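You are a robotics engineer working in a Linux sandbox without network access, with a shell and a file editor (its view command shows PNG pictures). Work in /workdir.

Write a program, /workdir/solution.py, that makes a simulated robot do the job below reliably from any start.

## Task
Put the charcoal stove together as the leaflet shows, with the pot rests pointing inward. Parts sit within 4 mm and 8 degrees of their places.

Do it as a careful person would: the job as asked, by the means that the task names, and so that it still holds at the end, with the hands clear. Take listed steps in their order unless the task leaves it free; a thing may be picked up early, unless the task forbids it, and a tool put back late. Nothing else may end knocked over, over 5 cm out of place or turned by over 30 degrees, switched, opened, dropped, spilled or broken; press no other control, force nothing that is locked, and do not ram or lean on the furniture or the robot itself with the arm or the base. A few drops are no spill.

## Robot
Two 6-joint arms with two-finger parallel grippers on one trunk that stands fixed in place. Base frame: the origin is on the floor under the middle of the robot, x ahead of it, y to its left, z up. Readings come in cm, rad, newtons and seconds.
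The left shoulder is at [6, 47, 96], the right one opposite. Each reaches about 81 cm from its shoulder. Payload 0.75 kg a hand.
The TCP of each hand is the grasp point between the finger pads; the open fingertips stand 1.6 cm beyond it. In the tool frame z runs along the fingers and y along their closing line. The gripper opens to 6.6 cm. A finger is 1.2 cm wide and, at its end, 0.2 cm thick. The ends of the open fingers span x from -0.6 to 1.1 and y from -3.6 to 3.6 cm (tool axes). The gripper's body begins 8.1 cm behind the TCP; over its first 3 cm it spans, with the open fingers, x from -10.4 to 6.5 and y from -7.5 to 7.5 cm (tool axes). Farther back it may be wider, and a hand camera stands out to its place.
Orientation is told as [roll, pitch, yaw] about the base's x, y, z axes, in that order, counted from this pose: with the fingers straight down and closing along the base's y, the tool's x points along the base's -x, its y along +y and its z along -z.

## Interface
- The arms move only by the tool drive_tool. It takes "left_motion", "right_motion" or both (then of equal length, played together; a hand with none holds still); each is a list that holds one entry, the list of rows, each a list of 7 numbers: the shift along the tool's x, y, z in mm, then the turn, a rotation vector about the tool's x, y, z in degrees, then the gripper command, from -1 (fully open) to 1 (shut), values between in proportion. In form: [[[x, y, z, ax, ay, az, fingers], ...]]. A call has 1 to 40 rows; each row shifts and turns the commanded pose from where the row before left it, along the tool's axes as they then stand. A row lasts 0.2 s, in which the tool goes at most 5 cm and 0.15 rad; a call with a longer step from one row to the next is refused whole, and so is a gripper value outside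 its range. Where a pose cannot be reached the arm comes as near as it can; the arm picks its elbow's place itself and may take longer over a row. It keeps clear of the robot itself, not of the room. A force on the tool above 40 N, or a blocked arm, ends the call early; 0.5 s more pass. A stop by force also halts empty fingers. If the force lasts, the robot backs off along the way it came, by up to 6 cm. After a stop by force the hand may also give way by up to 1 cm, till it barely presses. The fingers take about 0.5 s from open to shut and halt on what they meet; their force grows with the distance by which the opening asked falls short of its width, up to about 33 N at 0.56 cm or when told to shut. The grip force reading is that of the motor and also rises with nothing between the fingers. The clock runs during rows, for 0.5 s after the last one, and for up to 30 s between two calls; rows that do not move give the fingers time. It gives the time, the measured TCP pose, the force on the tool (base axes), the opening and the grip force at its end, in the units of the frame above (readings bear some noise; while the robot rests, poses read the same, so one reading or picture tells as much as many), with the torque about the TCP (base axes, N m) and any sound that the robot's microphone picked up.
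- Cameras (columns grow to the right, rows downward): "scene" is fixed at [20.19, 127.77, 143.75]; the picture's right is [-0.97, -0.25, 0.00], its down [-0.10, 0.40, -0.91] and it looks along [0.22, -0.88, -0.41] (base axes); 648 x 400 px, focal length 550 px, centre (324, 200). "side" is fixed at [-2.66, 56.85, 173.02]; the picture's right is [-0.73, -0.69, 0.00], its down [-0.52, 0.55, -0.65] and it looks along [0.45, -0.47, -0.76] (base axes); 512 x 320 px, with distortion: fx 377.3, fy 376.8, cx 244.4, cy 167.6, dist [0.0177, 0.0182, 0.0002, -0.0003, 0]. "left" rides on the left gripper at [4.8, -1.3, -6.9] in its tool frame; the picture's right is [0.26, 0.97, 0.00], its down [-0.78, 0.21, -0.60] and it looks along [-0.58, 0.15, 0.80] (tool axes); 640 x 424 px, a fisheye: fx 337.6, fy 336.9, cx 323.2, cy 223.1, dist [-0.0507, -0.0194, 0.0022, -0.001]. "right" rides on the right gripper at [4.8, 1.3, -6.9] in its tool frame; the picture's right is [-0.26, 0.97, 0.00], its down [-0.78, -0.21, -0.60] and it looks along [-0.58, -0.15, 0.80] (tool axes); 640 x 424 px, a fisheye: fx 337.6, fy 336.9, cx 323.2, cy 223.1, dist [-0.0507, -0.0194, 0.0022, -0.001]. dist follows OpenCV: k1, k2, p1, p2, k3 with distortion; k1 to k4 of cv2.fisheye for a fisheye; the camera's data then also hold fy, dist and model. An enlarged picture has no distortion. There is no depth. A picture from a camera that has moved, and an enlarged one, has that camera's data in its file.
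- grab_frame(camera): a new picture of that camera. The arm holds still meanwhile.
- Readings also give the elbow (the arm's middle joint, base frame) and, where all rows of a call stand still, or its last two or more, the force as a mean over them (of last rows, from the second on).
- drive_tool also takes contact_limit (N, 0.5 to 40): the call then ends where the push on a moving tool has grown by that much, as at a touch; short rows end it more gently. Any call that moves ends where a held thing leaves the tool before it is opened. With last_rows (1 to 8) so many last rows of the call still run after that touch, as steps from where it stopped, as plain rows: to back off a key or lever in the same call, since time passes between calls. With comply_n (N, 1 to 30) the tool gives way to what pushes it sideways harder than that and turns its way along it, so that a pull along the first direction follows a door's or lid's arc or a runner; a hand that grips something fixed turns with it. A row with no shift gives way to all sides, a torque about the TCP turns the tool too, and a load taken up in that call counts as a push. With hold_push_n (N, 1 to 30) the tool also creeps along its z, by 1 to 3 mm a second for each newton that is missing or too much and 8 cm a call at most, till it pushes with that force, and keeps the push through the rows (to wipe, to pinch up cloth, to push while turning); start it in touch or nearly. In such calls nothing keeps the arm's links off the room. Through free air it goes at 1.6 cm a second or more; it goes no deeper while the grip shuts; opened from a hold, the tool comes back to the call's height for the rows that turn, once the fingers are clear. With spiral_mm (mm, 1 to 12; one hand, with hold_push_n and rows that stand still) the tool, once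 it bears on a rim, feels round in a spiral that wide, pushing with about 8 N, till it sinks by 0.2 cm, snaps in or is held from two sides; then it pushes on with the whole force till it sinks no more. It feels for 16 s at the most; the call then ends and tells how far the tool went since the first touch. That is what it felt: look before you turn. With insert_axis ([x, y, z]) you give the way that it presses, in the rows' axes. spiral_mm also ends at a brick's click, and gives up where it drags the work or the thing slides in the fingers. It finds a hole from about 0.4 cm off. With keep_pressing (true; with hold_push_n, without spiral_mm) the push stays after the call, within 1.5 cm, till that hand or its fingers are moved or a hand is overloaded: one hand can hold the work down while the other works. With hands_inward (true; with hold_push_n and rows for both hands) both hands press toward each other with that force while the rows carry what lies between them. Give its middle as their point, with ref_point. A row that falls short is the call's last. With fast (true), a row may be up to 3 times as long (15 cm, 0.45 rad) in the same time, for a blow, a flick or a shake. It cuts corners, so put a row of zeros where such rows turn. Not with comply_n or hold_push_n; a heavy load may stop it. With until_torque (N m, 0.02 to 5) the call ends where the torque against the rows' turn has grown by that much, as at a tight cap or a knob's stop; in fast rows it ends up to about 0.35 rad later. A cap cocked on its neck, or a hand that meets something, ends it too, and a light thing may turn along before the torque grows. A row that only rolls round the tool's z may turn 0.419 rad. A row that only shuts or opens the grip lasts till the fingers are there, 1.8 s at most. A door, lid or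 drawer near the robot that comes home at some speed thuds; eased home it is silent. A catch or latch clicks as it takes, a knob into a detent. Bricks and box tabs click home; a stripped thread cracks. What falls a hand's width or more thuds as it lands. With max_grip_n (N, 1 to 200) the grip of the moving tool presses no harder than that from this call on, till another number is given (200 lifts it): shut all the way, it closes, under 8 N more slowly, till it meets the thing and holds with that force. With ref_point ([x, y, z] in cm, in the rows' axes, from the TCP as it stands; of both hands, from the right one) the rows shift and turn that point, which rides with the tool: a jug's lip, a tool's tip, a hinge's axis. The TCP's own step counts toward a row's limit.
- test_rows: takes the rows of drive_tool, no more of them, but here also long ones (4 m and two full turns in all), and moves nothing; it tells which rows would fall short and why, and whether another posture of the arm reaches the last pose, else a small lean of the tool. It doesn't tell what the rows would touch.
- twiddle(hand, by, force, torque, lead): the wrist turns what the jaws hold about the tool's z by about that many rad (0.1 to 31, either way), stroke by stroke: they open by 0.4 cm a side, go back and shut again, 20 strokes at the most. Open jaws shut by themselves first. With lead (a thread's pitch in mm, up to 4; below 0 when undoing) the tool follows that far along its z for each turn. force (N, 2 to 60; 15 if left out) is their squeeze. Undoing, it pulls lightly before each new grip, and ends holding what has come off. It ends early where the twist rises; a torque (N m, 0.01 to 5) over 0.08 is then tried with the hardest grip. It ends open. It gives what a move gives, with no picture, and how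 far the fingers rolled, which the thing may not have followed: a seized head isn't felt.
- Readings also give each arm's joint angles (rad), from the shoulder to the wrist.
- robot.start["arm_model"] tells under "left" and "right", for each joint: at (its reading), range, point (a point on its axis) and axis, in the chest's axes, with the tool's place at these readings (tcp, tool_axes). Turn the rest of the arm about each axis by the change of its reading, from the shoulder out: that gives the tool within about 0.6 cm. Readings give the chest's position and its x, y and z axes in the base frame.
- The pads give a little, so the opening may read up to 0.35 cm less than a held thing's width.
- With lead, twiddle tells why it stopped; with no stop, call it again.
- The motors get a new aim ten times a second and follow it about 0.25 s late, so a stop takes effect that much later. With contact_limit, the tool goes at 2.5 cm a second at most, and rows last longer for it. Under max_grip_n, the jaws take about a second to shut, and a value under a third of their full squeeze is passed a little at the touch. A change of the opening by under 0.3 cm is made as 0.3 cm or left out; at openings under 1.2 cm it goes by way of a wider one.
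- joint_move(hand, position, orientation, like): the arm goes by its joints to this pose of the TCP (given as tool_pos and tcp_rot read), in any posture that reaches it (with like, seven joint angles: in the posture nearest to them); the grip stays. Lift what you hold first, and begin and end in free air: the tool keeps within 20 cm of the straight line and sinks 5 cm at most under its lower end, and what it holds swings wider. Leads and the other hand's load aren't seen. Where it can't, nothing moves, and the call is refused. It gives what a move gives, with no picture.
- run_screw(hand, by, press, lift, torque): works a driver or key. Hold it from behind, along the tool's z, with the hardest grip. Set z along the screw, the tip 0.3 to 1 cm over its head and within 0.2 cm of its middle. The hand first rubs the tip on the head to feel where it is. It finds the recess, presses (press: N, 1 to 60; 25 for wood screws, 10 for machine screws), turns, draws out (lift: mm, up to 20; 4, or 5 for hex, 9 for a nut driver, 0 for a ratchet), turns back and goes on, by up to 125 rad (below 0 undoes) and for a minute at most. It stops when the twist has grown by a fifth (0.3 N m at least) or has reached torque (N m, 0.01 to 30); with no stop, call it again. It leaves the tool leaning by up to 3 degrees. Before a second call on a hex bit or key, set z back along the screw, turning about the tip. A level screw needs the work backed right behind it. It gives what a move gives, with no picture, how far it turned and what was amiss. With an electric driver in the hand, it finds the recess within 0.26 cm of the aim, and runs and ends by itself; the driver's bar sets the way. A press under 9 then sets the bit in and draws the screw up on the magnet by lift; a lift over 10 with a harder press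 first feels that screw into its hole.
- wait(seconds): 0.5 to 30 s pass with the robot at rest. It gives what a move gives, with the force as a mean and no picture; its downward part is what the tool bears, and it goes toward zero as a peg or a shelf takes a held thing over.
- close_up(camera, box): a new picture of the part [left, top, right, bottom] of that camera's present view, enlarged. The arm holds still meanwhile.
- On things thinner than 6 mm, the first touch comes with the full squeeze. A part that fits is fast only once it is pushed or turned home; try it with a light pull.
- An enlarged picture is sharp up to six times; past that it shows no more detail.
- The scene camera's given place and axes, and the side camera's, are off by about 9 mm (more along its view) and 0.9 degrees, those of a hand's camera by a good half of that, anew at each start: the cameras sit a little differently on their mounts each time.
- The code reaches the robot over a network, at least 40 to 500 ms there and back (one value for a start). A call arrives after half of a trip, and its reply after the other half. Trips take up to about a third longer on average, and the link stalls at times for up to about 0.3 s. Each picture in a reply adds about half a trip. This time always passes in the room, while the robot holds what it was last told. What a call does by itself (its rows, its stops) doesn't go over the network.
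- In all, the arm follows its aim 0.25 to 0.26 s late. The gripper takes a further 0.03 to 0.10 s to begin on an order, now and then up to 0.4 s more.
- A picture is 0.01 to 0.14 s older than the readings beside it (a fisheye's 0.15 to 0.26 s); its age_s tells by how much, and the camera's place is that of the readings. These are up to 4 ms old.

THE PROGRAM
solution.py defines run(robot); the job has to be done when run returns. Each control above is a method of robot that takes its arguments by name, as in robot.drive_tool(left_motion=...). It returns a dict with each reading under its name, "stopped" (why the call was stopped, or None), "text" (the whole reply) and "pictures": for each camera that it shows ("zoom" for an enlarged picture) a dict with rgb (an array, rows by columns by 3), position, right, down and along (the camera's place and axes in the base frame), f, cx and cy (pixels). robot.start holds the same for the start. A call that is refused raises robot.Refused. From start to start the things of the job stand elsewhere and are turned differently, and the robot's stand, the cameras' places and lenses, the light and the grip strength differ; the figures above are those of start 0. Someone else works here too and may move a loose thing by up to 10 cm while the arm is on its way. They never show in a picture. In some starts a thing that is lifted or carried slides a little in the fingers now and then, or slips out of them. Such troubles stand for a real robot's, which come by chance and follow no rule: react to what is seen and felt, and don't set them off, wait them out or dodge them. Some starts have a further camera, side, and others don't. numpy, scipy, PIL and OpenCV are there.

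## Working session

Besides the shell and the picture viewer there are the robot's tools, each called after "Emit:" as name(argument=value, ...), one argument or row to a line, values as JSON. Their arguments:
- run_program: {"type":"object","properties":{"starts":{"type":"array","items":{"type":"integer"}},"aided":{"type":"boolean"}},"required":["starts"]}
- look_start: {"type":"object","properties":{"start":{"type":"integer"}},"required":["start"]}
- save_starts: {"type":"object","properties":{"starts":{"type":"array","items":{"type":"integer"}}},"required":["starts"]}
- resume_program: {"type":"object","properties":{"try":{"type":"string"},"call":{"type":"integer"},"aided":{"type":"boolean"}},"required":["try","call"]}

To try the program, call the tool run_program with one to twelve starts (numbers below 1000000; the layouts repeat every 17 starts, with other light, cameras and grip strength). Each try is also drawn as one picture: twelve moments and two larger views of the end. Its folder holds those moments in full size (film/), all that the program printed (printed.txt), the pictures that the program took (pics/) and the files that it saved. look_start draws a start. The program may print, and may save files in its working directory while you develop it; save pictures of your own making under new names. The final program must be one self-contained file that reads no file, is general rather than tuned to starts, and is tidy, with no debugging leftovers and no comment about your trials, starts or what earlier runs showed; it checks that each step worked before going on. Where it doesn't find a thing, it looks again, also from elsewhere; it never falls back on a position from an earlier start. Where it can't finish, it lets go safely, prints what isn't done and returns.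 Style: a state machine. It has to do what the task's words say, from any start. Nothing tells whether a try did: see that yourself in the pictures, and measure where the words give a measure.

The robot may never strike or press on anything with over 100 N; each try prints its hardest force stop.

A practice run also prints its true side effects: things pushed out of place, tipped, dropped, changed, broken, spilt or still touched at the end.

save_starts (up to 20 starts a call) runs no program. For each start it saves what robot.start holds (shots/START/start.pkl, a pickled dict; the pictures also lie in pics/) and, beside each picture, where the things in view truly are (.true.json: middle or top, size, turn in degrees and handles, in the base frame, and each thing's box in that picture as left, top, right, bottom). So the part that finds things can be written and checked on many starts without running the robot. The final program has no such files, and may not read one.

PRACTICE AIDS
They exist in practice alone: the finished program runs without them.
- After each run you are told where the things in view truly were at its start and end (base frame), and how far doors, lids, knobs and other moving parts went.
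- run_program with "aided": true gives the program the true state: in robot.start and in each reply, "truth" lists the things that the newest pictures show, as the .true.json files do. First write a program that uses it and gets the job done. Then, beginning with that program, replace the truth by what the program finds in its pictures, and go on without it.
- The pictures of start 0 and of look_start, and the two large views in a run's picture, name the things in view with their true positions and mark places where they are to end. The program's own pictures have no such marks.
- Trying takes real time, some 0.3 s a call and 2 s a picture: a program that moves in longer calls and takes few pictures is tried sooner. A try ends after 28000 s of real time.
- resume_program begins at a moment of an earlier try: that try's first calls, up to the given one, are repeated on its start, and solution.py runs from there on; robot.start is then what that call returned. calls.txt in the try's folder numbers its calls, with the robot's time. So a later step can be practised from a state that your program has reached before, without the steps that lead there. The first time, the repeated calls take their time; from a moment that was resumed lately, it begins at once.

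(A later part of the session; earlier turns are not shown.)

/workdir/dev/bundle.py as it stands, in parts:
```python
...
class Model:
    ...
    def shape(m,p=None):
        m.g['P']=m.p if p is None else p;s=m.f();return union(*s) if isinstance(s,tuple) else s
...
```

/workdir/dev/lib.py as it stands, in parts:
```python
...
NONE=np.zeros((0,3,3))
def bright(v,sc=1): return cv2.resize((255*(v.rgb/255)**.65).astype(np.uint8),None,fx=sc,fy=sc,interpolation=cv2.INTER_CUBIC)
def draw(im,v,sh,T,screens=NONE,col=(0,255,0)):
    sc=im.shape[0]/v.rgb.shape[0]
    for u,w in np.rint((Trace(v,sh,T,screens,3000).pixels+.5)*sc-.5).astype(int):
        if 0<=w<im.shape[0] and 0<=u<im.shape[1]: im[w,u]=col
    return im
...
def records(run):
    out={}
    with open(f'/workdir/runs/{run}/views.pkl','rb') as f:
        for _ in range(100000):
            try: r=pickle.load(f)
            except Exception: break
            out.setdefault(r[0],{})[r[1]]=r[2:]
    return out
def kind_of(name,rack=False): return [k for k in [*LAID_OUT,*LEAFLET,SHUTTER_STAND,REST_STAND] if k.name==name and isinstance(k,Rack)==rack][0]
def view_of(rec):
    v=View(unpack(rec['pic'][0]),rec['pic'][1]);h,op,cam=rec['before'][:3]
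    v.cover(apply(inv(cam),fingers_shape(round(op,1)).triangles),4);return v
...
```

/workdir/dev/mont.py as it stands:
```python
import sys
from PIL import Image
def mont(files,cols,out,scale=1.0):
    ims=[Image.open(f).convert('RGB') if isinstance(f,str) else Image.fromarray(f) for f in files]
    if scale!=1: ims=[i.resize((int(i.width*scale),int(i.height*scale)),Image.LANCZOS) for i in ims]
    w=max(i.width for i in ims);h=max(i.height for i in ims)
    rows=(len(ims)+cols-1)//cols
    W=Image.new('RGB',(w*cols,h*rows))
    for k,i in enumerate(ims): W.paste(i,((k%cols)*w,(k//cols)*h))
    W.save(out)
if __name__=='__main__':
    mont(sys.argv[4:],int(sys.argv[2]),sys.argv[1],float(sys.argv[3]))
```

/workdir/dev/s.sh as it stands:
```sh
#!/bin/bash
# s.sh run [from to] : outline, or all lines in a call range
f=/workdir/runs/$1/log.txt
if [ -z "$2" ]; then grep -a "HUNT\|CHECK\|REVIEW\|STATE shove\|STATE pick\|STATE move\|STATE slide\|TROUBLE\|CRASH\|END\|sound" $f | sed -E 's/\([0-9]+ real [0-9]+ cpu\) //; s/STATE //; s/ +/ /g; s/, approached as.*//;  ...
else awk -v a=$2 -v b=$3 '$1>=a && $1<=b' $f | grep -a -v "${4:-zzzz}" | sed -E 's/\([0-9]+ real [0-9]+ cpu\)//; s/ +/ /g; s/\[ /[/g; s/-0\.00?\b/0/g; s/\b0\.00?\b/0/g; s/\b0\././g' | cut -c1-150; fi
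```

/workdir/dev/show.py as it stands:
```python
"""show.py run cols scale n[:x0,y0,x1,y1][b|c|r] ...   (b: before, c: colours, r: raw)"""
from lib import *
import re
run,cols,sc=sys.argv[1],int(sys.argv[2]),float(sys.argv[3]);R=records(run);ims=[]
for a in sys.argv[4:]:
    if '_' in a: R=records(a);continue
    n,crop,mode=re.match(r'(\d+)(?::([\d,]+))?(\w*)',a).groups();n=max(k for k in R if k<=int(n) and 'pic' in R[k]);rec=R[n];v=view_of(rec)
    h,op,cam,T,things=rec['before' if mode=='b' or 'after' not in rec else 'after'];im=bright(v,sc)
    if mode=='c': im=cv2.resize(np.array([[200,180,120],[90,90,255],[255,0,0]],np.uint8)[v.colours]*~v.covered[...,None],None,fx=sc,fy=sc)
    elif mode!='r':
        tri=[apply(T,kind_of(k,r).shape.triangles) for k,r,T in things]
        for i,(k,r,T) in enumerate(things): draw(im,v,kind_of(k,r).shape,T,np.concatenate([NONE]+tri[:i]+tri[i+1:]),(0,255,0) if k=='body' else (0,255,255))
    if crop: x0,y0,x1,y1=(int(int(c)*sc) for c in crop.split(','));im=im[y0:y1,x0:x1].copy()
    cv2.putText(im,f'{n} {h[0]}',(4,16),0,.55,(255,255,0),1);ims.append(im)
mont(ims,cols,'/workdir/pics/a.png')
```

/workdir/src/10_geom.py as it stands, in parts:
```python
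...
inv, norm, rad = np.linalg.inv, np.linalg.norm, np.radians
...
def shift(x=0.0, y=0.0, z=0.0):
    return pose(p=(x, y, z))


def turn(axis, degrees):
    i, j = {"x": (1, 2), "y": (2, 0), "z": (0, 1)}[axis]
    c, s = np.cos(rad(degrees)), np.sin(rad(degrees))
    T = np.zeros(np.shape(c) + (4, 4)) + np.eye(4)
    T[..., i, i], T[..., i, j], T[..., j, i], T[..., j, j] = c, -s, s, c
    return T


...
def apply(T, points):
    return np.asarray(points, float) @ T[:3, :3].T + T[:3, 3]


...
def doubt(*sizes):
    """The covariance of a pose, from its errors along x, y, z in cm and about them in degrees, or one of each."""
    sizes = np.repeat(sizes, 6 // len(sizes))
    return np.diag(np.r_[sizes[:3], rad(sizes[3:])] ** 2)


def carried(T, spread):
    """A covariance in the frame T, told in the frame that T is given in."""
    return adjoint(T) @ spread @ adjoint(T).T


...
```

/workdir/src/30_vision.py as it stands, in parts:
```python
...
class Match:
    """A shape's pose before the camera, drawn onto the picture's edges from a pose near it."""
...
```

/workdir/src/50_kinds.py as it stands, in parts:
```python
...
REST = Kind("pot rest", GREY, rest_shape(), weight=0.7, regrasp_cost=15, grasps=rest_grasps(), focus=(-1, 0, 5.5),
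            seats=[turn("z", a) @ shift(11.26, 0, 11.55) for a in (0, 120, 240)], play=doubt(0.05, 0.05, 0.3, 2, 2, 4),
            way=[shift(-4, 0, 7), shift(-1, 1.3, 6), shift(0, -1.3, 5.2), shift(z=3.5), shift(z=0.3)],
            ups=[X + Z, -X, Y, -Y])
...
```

View /workdir/pics/a.png

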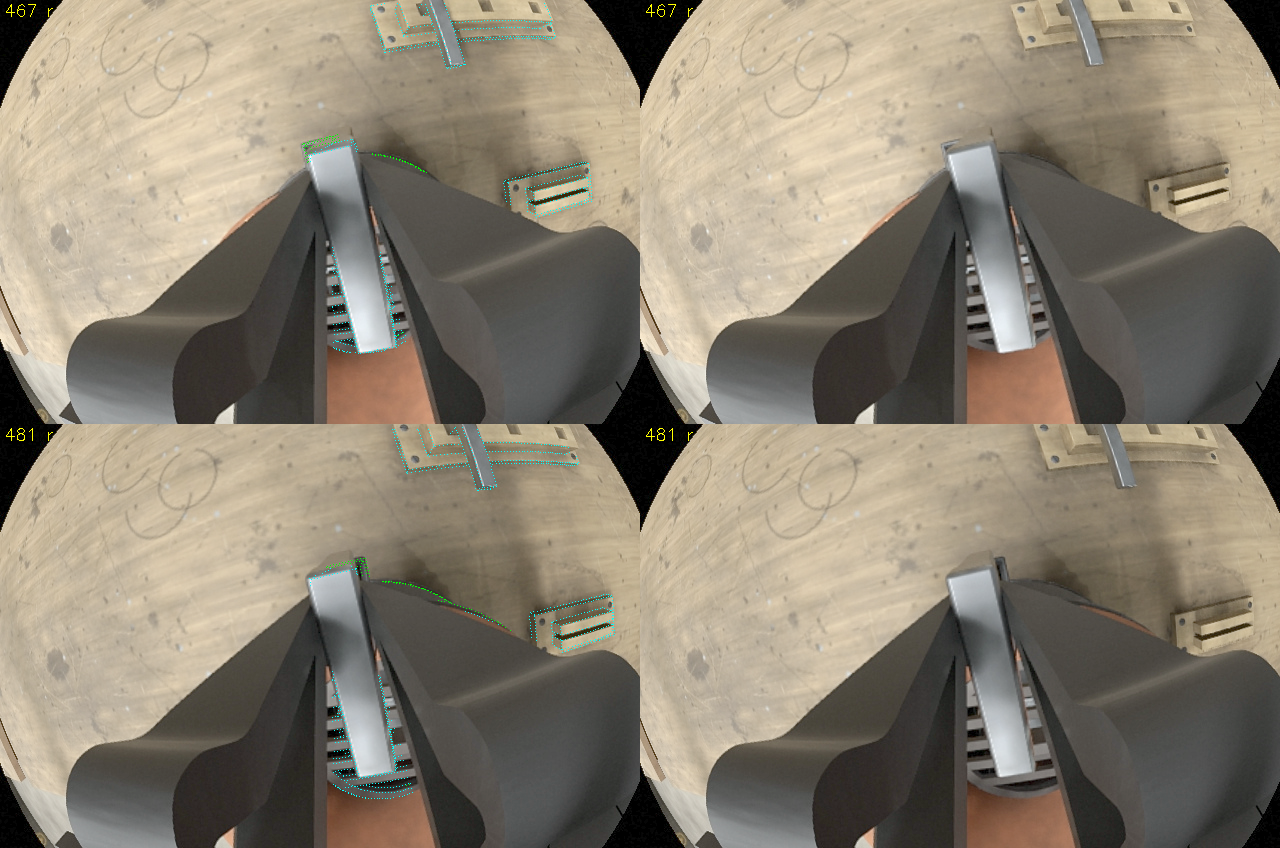

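```bash
cd /workdir && C=280,105,400,185; dev/py show.py 039_start67 3 3.5 463:$C 465:$C 477:$C 463:${C}r 465:${C}r 477:${C}r 481:$C 493:$C 507:$C 481:${C}r 493:${C}r 507:${C}r; cat src/30_vision.py
```

```text
# ---------------------------------------------------------------- pictures

WOOD, GREY, RED = range(3)
DIRECTIONS = 8
CHANCE = 0.3  # the score of edges that are laid anywhere


def clearance(mask):
    """How far each pixel is from the mask."""
    return cv2.distanceTransform((~mask).astype(np.uint8), cv2.DIST_L2, 5).clip(0, 1000)


def layer_of(normals):
    """The layer of an edge map that holds edges with these normals."""
    return np.rint(np.arctan2(normals[..., 1], normals[..., 0]) * DIRECTIONS / np.pi).astype(int) % DIRECTIONS


def bell(offsets, widths):
    return np.exp(-0.5 * (offsets / widths[:, None]) ** 2)


class View:
    """A fisheye picture of a hand's camera."""

    def __init__(self, picture, wood=None):
        self.rgb = picture["rgb"]
        self.size = np.array(self.rgb.shape[1::-1])
        self.focal = np.array([picture["f"], picture["fy"]])
        self.centre = np.array([picture["cx"], picture["cy"]]) - 0.5
        self.lens = np.r_[picture["dist"][::-1], 1]
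        axes = np.c_[picture["right"], picture["down"], picture["along"]]
        self.pose = pose(Rotation.from_matrix(axes).as_matrix(), picture["position"])
        self.tone = cv2.GaussianBlur(self.rgb.astype(np.float32) + 20, (0, 0), 0.7)
        rows, columns = np.indices(self.rgb.shape[:2])
        self.covered = np.hypot(columns - self.centre[0], rows - self.centre[1]) > 0.94 * self.focal[0]
        self.covered[:3] = self.covered[-3:] = self.covered[:, :3] = self.covered[:, -3:] = True
        smooth = cv2.GaussianBlur(np.log(self.rgb.astype(np.float32) + 6), (0, 0), 1.2)
        self.chroma = smooth[..., ::2] - smooth[..., 1:2]
        self.wood = wood

    def commonest_chroma(self, points):
        pixels = self.project(points)
        sample = self.read(self.chroma, pixels[~self.read(self.covered, pixels)])
        alike = norm(sample[:, None] - sample, axis=2) < 0.06
        warm = sample @ (1, -1) >= np.percentile(sample @ (1, -1), 55)
        return np.median(sample[alike[np.argmax(alike.sum(1) * warm)]], axis=0)

    def colours(self):
        red, blue = (self.chroma - self.wood).transpose(2, 0, 1)
        return np.select([red > 0.19, blue - red > 0.24], [RED, GREY], WOOD)

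    def colour_gaps(self):
        return [clearance(self.colours == colour) for colour in (WOOD, GREY, RED)]

    def dark_wood(self):
        wood, light = (self.colours == WOOD) & ~self.covered, self.tone.mean(2)
        total, area = (ndimage.uniform_filter(image * wood, 81) for image in (light, 1.0))
        return wood & (light * area < 0.75 * total)

    def edge_maps(self):
        """How near an edge of each direction is, at half size: a coarse map and a fine one."""
        tone = cv2.GaussianBlur(np.log(self.tone), (0, 0), 0.9)
        gx, gy = cv2.Sobel(tone, -1, 1, 0) / 8, cv2.Sobel(tone, -1, 0, 1) / 8
        power, angle = cv2.cartToPolar(dot(gx, gx) - dot(gy, gy), 2 * dot(gx, gy))
        strength = power / (power + 0.05 ** 2)
        layers = []
        for k in range(DIRECTIONS):
            off = abs((angle * (DIRECTIONS / 2 / np.pi) - k + DIRECTIONS / 2) % DIRECTIONS - DIRECTIONS / 2)
            layers.append(cv2.resize(strength * np.clip(1.5 - off, 0, 1), None, fx=0.5, fy=0.5,
                                     interpolation=cv2.INTER_AREA))
        coarse = np.array([cv2.GaussianBlur(cv2.dilate(a, np.ones((5, 5))), (0, 0), 2) for a in layers])
        fine = np.array([cv2.GaussianBlur(a, (0, 0), 1) for a in layers])
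        return coarse - coarse.mean(0) / 2, fine - fine.mean(0) / 2

    def project(self, points):
        radius = np.maximum(np.hypot(points[..., :1], points[..., 1:2]), 1e-9)
        angle = np.minimum(np.arctan2(radius, points[..., 2:]), 1.4)
        return points[..., :2] * (angle * np.polyval(self.lens, angle ** 2) / radius) * self.focal + self.centre

    def rays(self, pixels):
        flat = (pixels - self.centre) / self.focal
        angles = np.linspace(0, 1.4, 200)
        angle = np.interp(norm(flat, axis=-1, keepdims=True), angles * np.polyval(self.lens, angles ** 2), angles)
        return np.concatenate([unit(flat) * np.sin(angle), np.cos(angle)], axis=-1)

    def read(self, image, pixels):
        spot = np.clip(np.rint(pixels).astype(int), 0, self.size - 1)
        return image[spot[..., 1], spot[..., 0]]

    def shadow(self, triangles, margin):
        """The pixels that these triangles cover."""
        triangles = triangles[(np.linalg.det(triangles) < 0) & (unit(triangles)[..., 2].max(1, initial=0) > 0.3)]
        steps = np.linspace(0, 1, 8, endpoint=False)[:, None]
        loops = triangles[:, :, None] * (1 - steps) + np.roll(triangles, -1, 1)[:, :, None] * steps
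        mask = np.zeros(self.covered.shape, np.uint8)
        for loop in np.rint(self.project(loops.reshape(-1, 24, 3))).astype(np.int32):
            cv2.fillPoly(mask, [loop], 1)
        return cv2.dilate(mask, np.ones((2 * margin + 1,) * 2, np.uint8)) > 0

    def cover(self, triangles, margin):
        self.covered |= self.shadow(triangles, margin)

    def shows(self, points, screens):
        seen = ~self.read(self.covered, self.project(points))
        seen[seen] = ~hidden(points[seen], screens)
        return seen

    def flow(self, T, points):
        """The pixels of a thing's points, and how they move with a small step of the thing."""
        seen = apply(T, points)
        pixels = self.project(seen)
        slope = np.stack([(self.project(seen + 1e-4 * T[:3, i]) - pixels) / 1e-4 for i in range(3)], axis=-1)
        return pixels, np.concatenate([slope, np.cross(points[:, None], slope)], axis=-1)


class Trace:
    """The points on a shape's edges that a view shows when the shape has the pose T before the camera."""

    def __init__(self, view, shape, T, screens, count):
        eye = inv(T)[:3, 3]
        a, b, n1, n2 = shape.edges.transpose(1, 0, 2)
        facing = dot(n1, eye - a) > 0
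        outline = facing != (dot(n2, eye - a) > 0)
        length = norm(view.project(apply(T, a)) - view.project(apply(T, b)), axis=1)
        ends = np.cumsum(length * (outline | shape.sharp & facing))
        self.spacing = max(3.0, ends[-1] / count)
        marks = np.arange(self.spacing / 2, ends[-1], self.spacing)
        i = np.searchsorted(ends, marks)
        share = (ends[i] - marks) / length[i]
        seen = view.shows(apply(T, b[i] + (a - b)[i] * share[:, None]), np.r_[apply(T, shape.triangles), screens])
        i = i[seen]
        self.view, self.points = view, shape.on_edges(i, share[seen], outline[i], eye)
        self.length = len(i) * self.spacing
        self.pixels, self.flow = view.flow(T, self.points)
        self.normals = unit(dot(self.flow[..., :3], (b - a)[i, None]))[:, ::-1] * (1, -1)
        self.layers = layer_of(self.normals)
        self.across = dot(self.flow.transpose(0, 2, 1), self.normals[:, None])
        self.weights = np.where(outline[i], 1.0, 0.5)
        self.vagueness = (0.012 + 0.4 * shape.rounding[i] * ~outline[i]) * norm(self.across[:, :3], axis=1)

    def support(self, steps, edge_map):
        """How well the points lie on edges after each of these steps."""
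        moved = (steps.astype(np.float32) @ self.flow.reshape(-1, 6).T.astype(np.float32)).reshape(len(steps), -1, 2)
        spot = ((moved + self.pixels.astype(np.float32) + 0.5) / 2).astype(np.int32)
        found = edge_map[self.layers, spot[..., 1].clip(0, edge_map.shape[1] - 1),
                         spot[..., 0].clip(0, edge_map.shape[2] - 1)]
        return found @ self.weights / self.weights.sum()

    def crossings(self, reach):
        """The offsets and strengths of the picture's edges across each point."""
        offsets = np.arange(-reach - 1, reach + 1.01, 0.5)
        lines = self.pixels[:, None] + self.normals[:, None] * offsets[:, None]
        tangents = self.normals[:, None, ::-1] * (-1, 1)
        profile = np.mean([cv2.remap(self.view.tone, (lines + k * tangents).astype(np.float32), None,
                                     cv2.INTER_CUBIC, borderMode=cv2.BORDER_REPLICATE) for k in range(-2, 3)], 0)
        change = profile[:, 2:] - profile[:, :-2]
        slope, contrast = norm(change, axis=2), norm(change / np.maximum(profile[:, 1:-1], 20), axis=2)[:, 1:-1]
        before, here, after = slope[:, :-2], slope[:, 1:-1], slope[:, 2:]
        exact = offsets[2:-2] + np.clip((before - after) / np.minimum(before - 2 * here + after, -1e-9), -1, 1) / 4
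        strength = (here > before) * (here >= after) * (contrast > 0.02) * contrast ** 2 / (contrast ** 2 + 0.045 ** 2)
        best = np.argsort(-strength, axis=1)[:, :5]
        return np.take_along_axis(exact, best, 1), np.take_along_axis(strength, best, 1)


class Match:
    """A shape's pose before the camera, drawn onto the picture's edges from a pose near it."""

    def __init__(self, view, shape, start, guess, spread, screens, reaches=(7, 4, 3)):
        self.pose, self.score, self.length, self.surprise = start, 0.0, 0.0, 0.0
        belief = inv(spread)
        for reach in reaches:
            trace = Trace(view, shape, self.pose, screens, 900 if reach == reaches[-1] else 400)
            if len(trace.points) < 8:
                return
            offsets, strengths = trace.crossings(reach)
            J, step, back = trace.across, np.zeros(6), to_step(inv(self.pose) @ guess)
            for width in np.hypot(np.geomspace(reach / 2, max(reach / 5, 0.75), 6)[:, None], trace.vagueness):
                pull = strengths * bell(offsets - (J @ step)[:, None], width)
                total = pull.sum(1)
                weight = min(1.0, trace.spacing / 20) / (total + 0.25) / width ** 2
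                information = J.T @ (J * (weight * total)[:, None])
                gradient = J.T @ (weight * (pull * offsets).sum(1))
                step = np.linalg.solve(information + belief, gradient + belief @ back)
            self.pose = self.pose @ to_pose(step)
        agreement = (strengths * bell(offsets - (J @ step)[:, None], np.hypot(1.25, trace.vagueness))).max(1)
        self.score = agreement @ trace.weights / trace.weights.sum()
        self.length, self.middle = trace.length, trace.points.mean(0)
        self.information, self.gradient = information, gradient - information @ step
        self.surprise = (step - back) @ belief @ (step - back)

    @property
    def worth(self):
        return self.score - 0.003 * self.surprise

    def worth_beside(self, other):
        """The worth, with the edges that show in another match and not in this one counted as met by chance."""
        return min(self.worth, CHANCE + (self.worth - CHANCE) * (self.length + 1) / (0.95 * other.length + 1))


def likely_poses(view, shape, guess, spread, screens, count):
    """Scatters poses about a guess, breeds those that lie best on edges, and gives the best distinct ones."""
    trace = Trace(view, shape, guess, screens, 300)
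    if len(trace.points) < 8:
        return []
    random = np.random.default_rng(0)
    metric = trace.across.T @ trace.across / len(trace.points)
    doubt = np.sqrt(np.trace(metric @ spread))
    if doubt < 1.5:
        return []
    belief = inv(2 * spread)
    coarse, fine = view.edge_maps
    steps = random.normal(size=(int(np.clip(15 * doubt ** 2, 300, 5000)), 6)) @ np.linalg.cholesky(2 * spread).T
    for edge_map, scatter in ((coarse, 3.0), (coarse, 1.5), (fine, 0.7), (fine, None)):
        worth = trace.support(steps, edge_map) - 0.004 * dot(steps @ belief, steps)
        ranked, parents = steps[np.argsort(-worth)[:400]], []
        while len(ranked) and len(parents) < (16 if scatter else count):
            parents.append(ranked[0])
            apart = ranked - ranked[0]
            ranked = ranked[dot(apart @ metric, apart) > 9]
        steps = np.array(parents)
        if scatter:
            noise = random.normal(size=(len(steps), 40, 6)) @ np.linalg.cholesky(inv(belief + metric / scatter ** 2)).T
            steps = np.r_[steps, (steps[:, None] + noise).reshape(-1, 6)]
    return [guess @ to_pose(step) for step in steps]


def best_match(view, shape, guess, spread, screens, count=3):
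    matches = [Match(view, shape, start, guess, spread, screens)
               for start in [guess] + likely_poses(view, shape, guess, spread, screens, count)]
    return max(matches, key=lambda match: match.worth_beside(matches[0]))
```

View /workdir/pics/a.png

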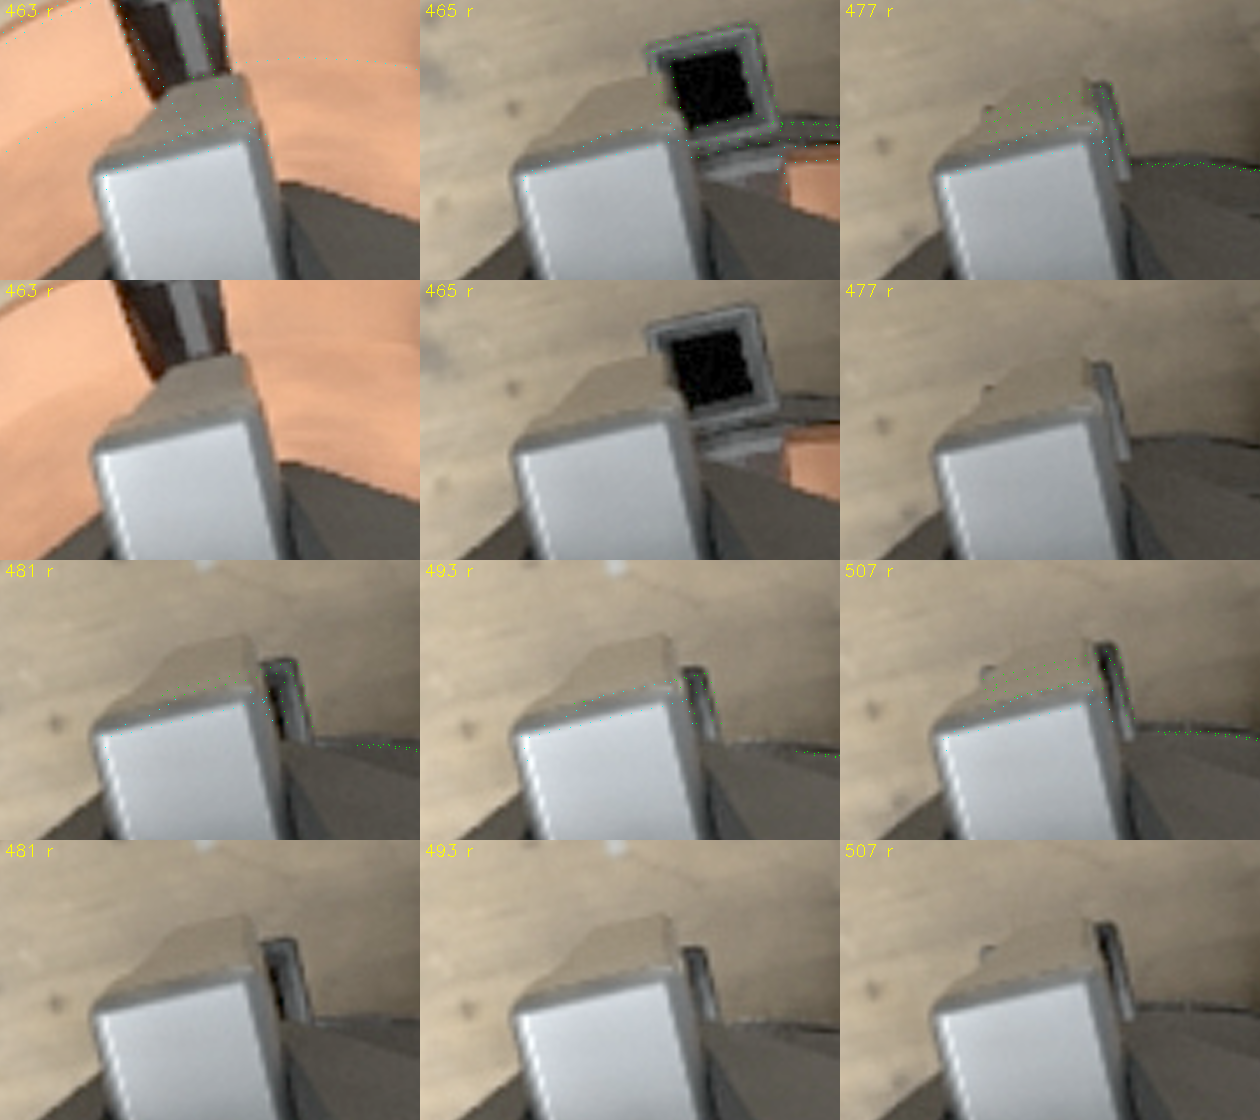

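```bash
cd /workdir && dev/s.sh 039_start67 446 458 "STATE\|move r" | sed 's/see r //; s/True //' | cut -c1-110; cat > dev/r_pitch.py <<'E'
"""r_pitch.py run n... : score of the held rest against its pitch"""
from lib import *
R=records(sys.argv[1])
for n in map(int,sys.argv[2:]):
    rec=R[n];v=view_of(rec);h,op,cam,T,things=rec.get('after',rec['before'])
    i=min((i for i,t in enumerate(things) if t[0]=='pot rest'),key=lambda i:norm(apply(things[i][2],(0,0,6))))
    sc=np.concatenate([NONE]+[apply(T,kind_of(k,r).shape.triangles) for j,(k,r,T) in enumerate(things) if j!=i]);G=things[i][2];out=[]
    for p in range(-12,13,3):
        g=G@shift(-1,0,6)@turn('y',p)@shift(1,0,-6)
        m=Match(v,REST.shape,g,g,carried(shift(-1,0,6),doubt(.3,.1,.5,1,.2,1)),sc);out.append('%d:%.2f/%d'%(p,m.score,m.length))
    print(n,'cam',inv(G)[:3,3].round(1),*out)
E
dev/py r_pitch.py 039_start67 450 452 454 456 458 461 463 465 467 481
```

```text
446 800s body [.81] [.05 .01 -.09|.1 -.1 0] 
446 800s pot rest [.88] [-.05 -.02 -.01|.8 -.9 -.7] 
446 800s body [.8] [0 0 -.01|0 0 0] 
446 800s CHECK pot rest 1 [-.05 -.02 -.01|.8 -.9 -.7]
447 802s fingers [('r', 3.6, 3.59, .1)]
450 813s pot rest [.95] [-.05 .12 .02|-.6 -.2 .1] 
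452 816s pot rest [.89] [-.06 .01 -.01|-.2 .5 .1] 
452 816s off beside .32 short -.20
454 818s pot rest [.91] [-.03 .01 -.02|-.2 .4 0] 
454 818s off beside .04 short -.04
456 820s pot rest [.89] [-.07 0 .02|-.3 .6 .1] 
456 820s off beside .24 short .14
458 823s pot rest [.9] [-.05 0 -.01|-.2 .5 .1] 
458 823s off beside .14 short .05
450 cam [-0.8 -0.7 19.4] -12:0.84/534 -9:0.87/369 -6:0.91/369 -3:0.94/363 0:0.94/513 3:0.92/516 6:0.89/516 9:0.87/516 12:0.87/516
452 cam [-0.1 -0.6 16.4] -12:0.81/492 -9:0.81/456 -6:0.83/456 -3:0.90/453 0:0.86/453 3:0.87/456 6:0.88/453 9:0.88/456 12:0.89/456
454 cam [ 0.1 -0.6 16.7] -12:0.78/486 -9:0.84/441 -6:0.83/447 -3:0.91/453 0:0.89/441 3:0.90/441 6:0.87/447 9:0.87/447 12:0.87/447
456 cam [ 0.8 -0.4 14.6] -12:0.79/558 -9:0.79/528 -6:0.83/528 -3:0.81/534 0:0.83/525 3:0.91/507 6:0.86/519 9:0.81/519 12:0.75/537
458 cam [ 1.  -0.5 14.5] -12:0.79/567 -9:0.82/525 -6:0.86/525 -3:0.93/543 0:0.90/522 3:0.89/519 6:0.85/510 9:0.79/525 12:0.78/528
461 cam [ 0.7 -0.6 14.7] -12:0.73/546 -9:0.74/537 -6:0.84/411 -3:0.81/405 0:0.90/381 3:0.89/333 6:0.81/345 9:0.78/345 12:0.73/354
463 cam [ 0.8 -0.6 14.7] -12:0.71/438 -9:0.73/426 -6:0.79/528 -3:0.77/405 0:0.83/384 3:0.88/330 6:0.86/447 9:0.83/330 12:0.76/330
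465 cam [ 0.8 -0.6 14.7] -12:0.66/453 -9:0.72/426 -6:0.79/525 -3:0.80/402 0:0.87/384 3:0.91/330 6:0.88/453 9:0.74/342 12:0.67/345
467 cam [ 0.8 -0.6 14.7] -12:0.62/561 -9:0.68/426 -6:0.75/525 -3:0.82/519 0:0.88/387 3:0.91/453 6:0.80/459 9:0.74/462 12:0.62/483
481 cam [ 0.8 -0.6 14.7] -12:0.62/444 -9:0.67/432 -6:0.78/528 -3:0.78/399 0:0.89/477 3:0.90/450 6:0.84/468 9:0.83/462 12:0.75/468
```

```bash
cd /workdir && cat > dev/t.py <<'E'
from lib import *
R=records('039_start67');ims=[]
for n,crop in ((463,(285,115,405,365)),(458,(285,115,405,365))):
    rec=R[n];v=view_of(rec);h,op,cam,T,things=rec.get('after',rec['before'])
    i=min((i for i,t in enumerate(things) if t[0]=='pot rest'),key=lambda i:norm(apply(things[i][2],(0,0,6))))
    G=things[i][2]
    for p in (None,0,-6):
        im=bright(v,3)
        if p is not None:
            g=G@shift(-1,0,6)@turn('y',p)@shift(1,0,-6)
            m=Match(v,REST.shape,g,g,carried(shift(-1,0,6),doubt(.3,.1,.5,1,.2,1)),NONE)
            o=draw(np.zeros_like(im),v,REST.shape,m.pose,NONE,(255,255,255));im[cv2.dilate(o[...,0],np.ones((2,2)))>0]=(255,0,255)
        if n==463 or p is None: ims.append(im[crop[1]*3:crop[3]*3,crop[0]*3:crop[2]*3])
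mont(ims,4,'/workdir/pics/a.png')
E
dev/py t.py
```

```text
(no output)
```

View /workdir/pics/a.png

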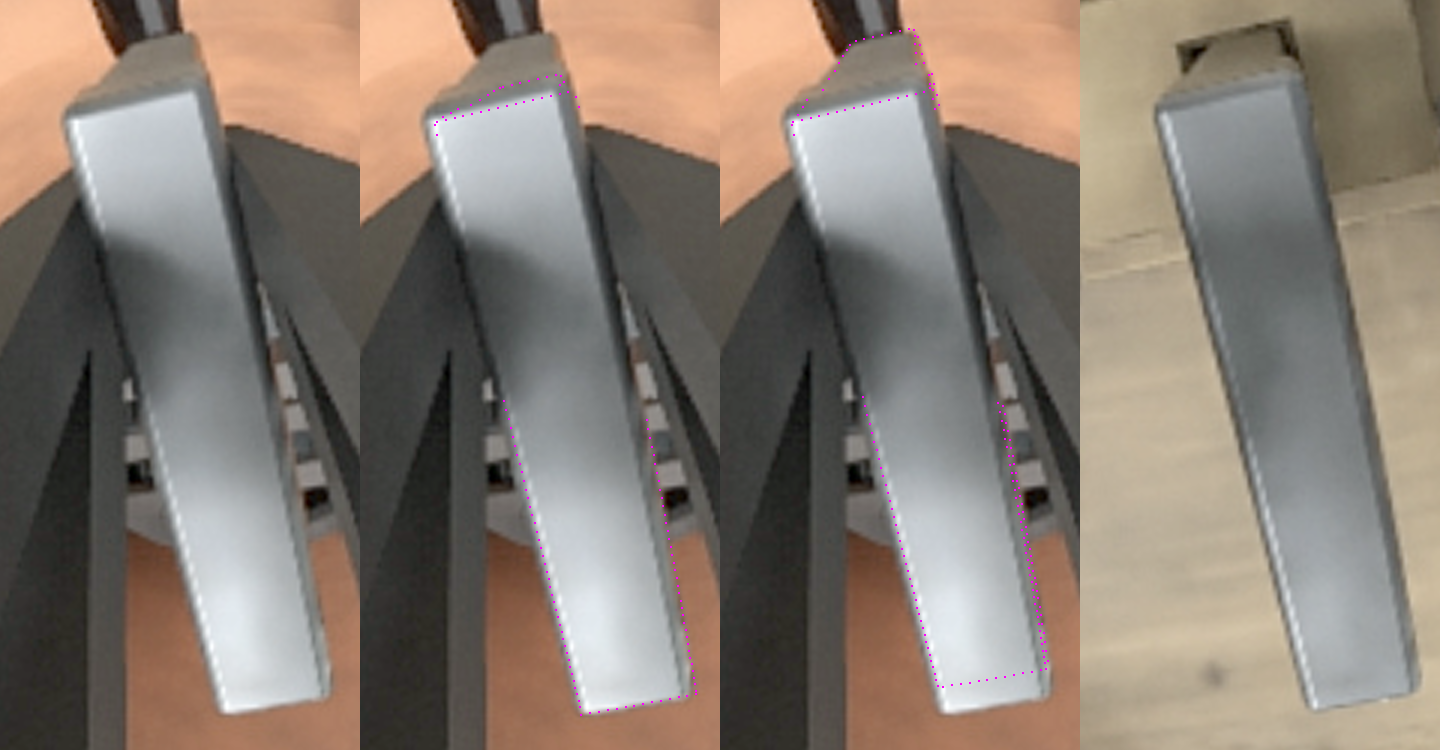

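```bash
cd /workdir; ls; ls bak src dev; diff <(cat bak/final_038.py) solution.py | head -5; wc -l src/*.py
```

```text
__pycache__
bak
dev
pics
runs
shots
solution.py
src
start0
bak:
final_028.py
final_031.py
final_034.py
final_038.py
src_01001711.tgz
src_01010053.tgz
src_01010211.tgz
src_01010636.tgz
src_01011213.tgz
src_01022944.tgz
src_01024123.tgz
src_01025954.tgz
src_01030413.tgz
src_01051724.tgz
src_01061726.tgz
src_01070301.tgz
src_01074517.tgz
src_01083144.tgz
src_01083619.tgz
src_01090121.tgz
src_01092602.tgz
src_01101514.tgz
src_01110708.tgz
src_01114614.tgz
src_01122815.tgz
src_01123517.tgz
src_01130530.tgz
src_01152401.tgz
src_01152413.tgz
src_01160614.tgz
src_01162726.tgz
src_01171252.tgz
src_026
src_31235859.tgz

dev:
a_bias.py
a_err.py
a_err2.py
a_find.py
a_seat.py
a_stiff.py
a_vis.py
a_vis2.py
b_body.py
b_pan.py
b_parts.py
b_rest.py
b_shut.py
body1.pkl
build.sh
bundle.py
closeups.py
cmp.py
d.sh
d_hunt.py
d_mask.py
d_set.py
drops.pkl
ed.py
ends.py
ends.txt
err.pkl
f_body.py
f_body3.py
f_finger.py
f_parts.py
fingers.pkl
g_hold.py
g_joint.py
g_moved.py
g_phantom.py
g_play.py
g_self.py
geom_old.py
h_lib.py
hunts.pkl
judge.py
kin0.py
l_rel.py
lib.py
m_edge.py
m_ortho.py
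mfit.py
mont.py
mount4.pkl
mv.py
p_brim.py
p_drop.py
p_foot.py
p_plan.py
p_st.py
p_top.py
pp.py
py
r_lin.py
r_off.py
r_pitch.py
r_pivot.py
s.sh
show.py
slides.py
t.py
v1.py
v2.py
v3.py
v4.py
v5.py
wrap.py
x_body.py
x_close.py
x_collect.py
x_drop.py
x_few.py
x_fine.py
x_inward.py
x_lenient.py
x_pan.py
x_refit.py
x_slip.py

src:
10_geom.py
20_shapes.py
30_vision.py
40_arm.py
50_kinds.py
60_world.py
65_hunt.py
70_plan.py
75_station.py
80_moves.py
90_job.py
2458a2459,2552
> 
> 
> # ================= dev wrapper
> import os, time, pickle, threading, traceback
   229 src/10_geom.py
    97 src/20_shapes.py
   235 src/30_vision.py
   197 src/40_arm.py
   203 src/50_kinds.py
   448 src/60_world.py
   159 src/65_hunt.py
   272 src/70_plan.py
    72 src/75_station.py
   247 src/80_moves.py
   299 src/90_job.py
  2458 total
```

```bash
cd /workdir; cat dev/build.sh; cp solution.py /tmp/solution_dev.py; dev/build.sh final; diff solution.py bak/final_038.py && echo same
```

```text
#!/bin/bash
# usage: [LIMIT=s] [STOP=expr] [RESUME="('011_start0',55)"] dev/build.sh [final]
cd /workdir; tar czf bak/src_$(date +%d%H%M%S).tgz src; cat src/*.py > solution.py
if [ "$1" != final ]; then cat dev/wrap.py $EXTRA >> solution.py; echo "LIMIT=${LIMIT:-2400}; STOP=\"${STOP}\"; RESUME=${RESUME:-None}" >> solution.py; fi
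python3 -m py_compile solution.py && wc -l solution.py
2458 solution.py
same
```

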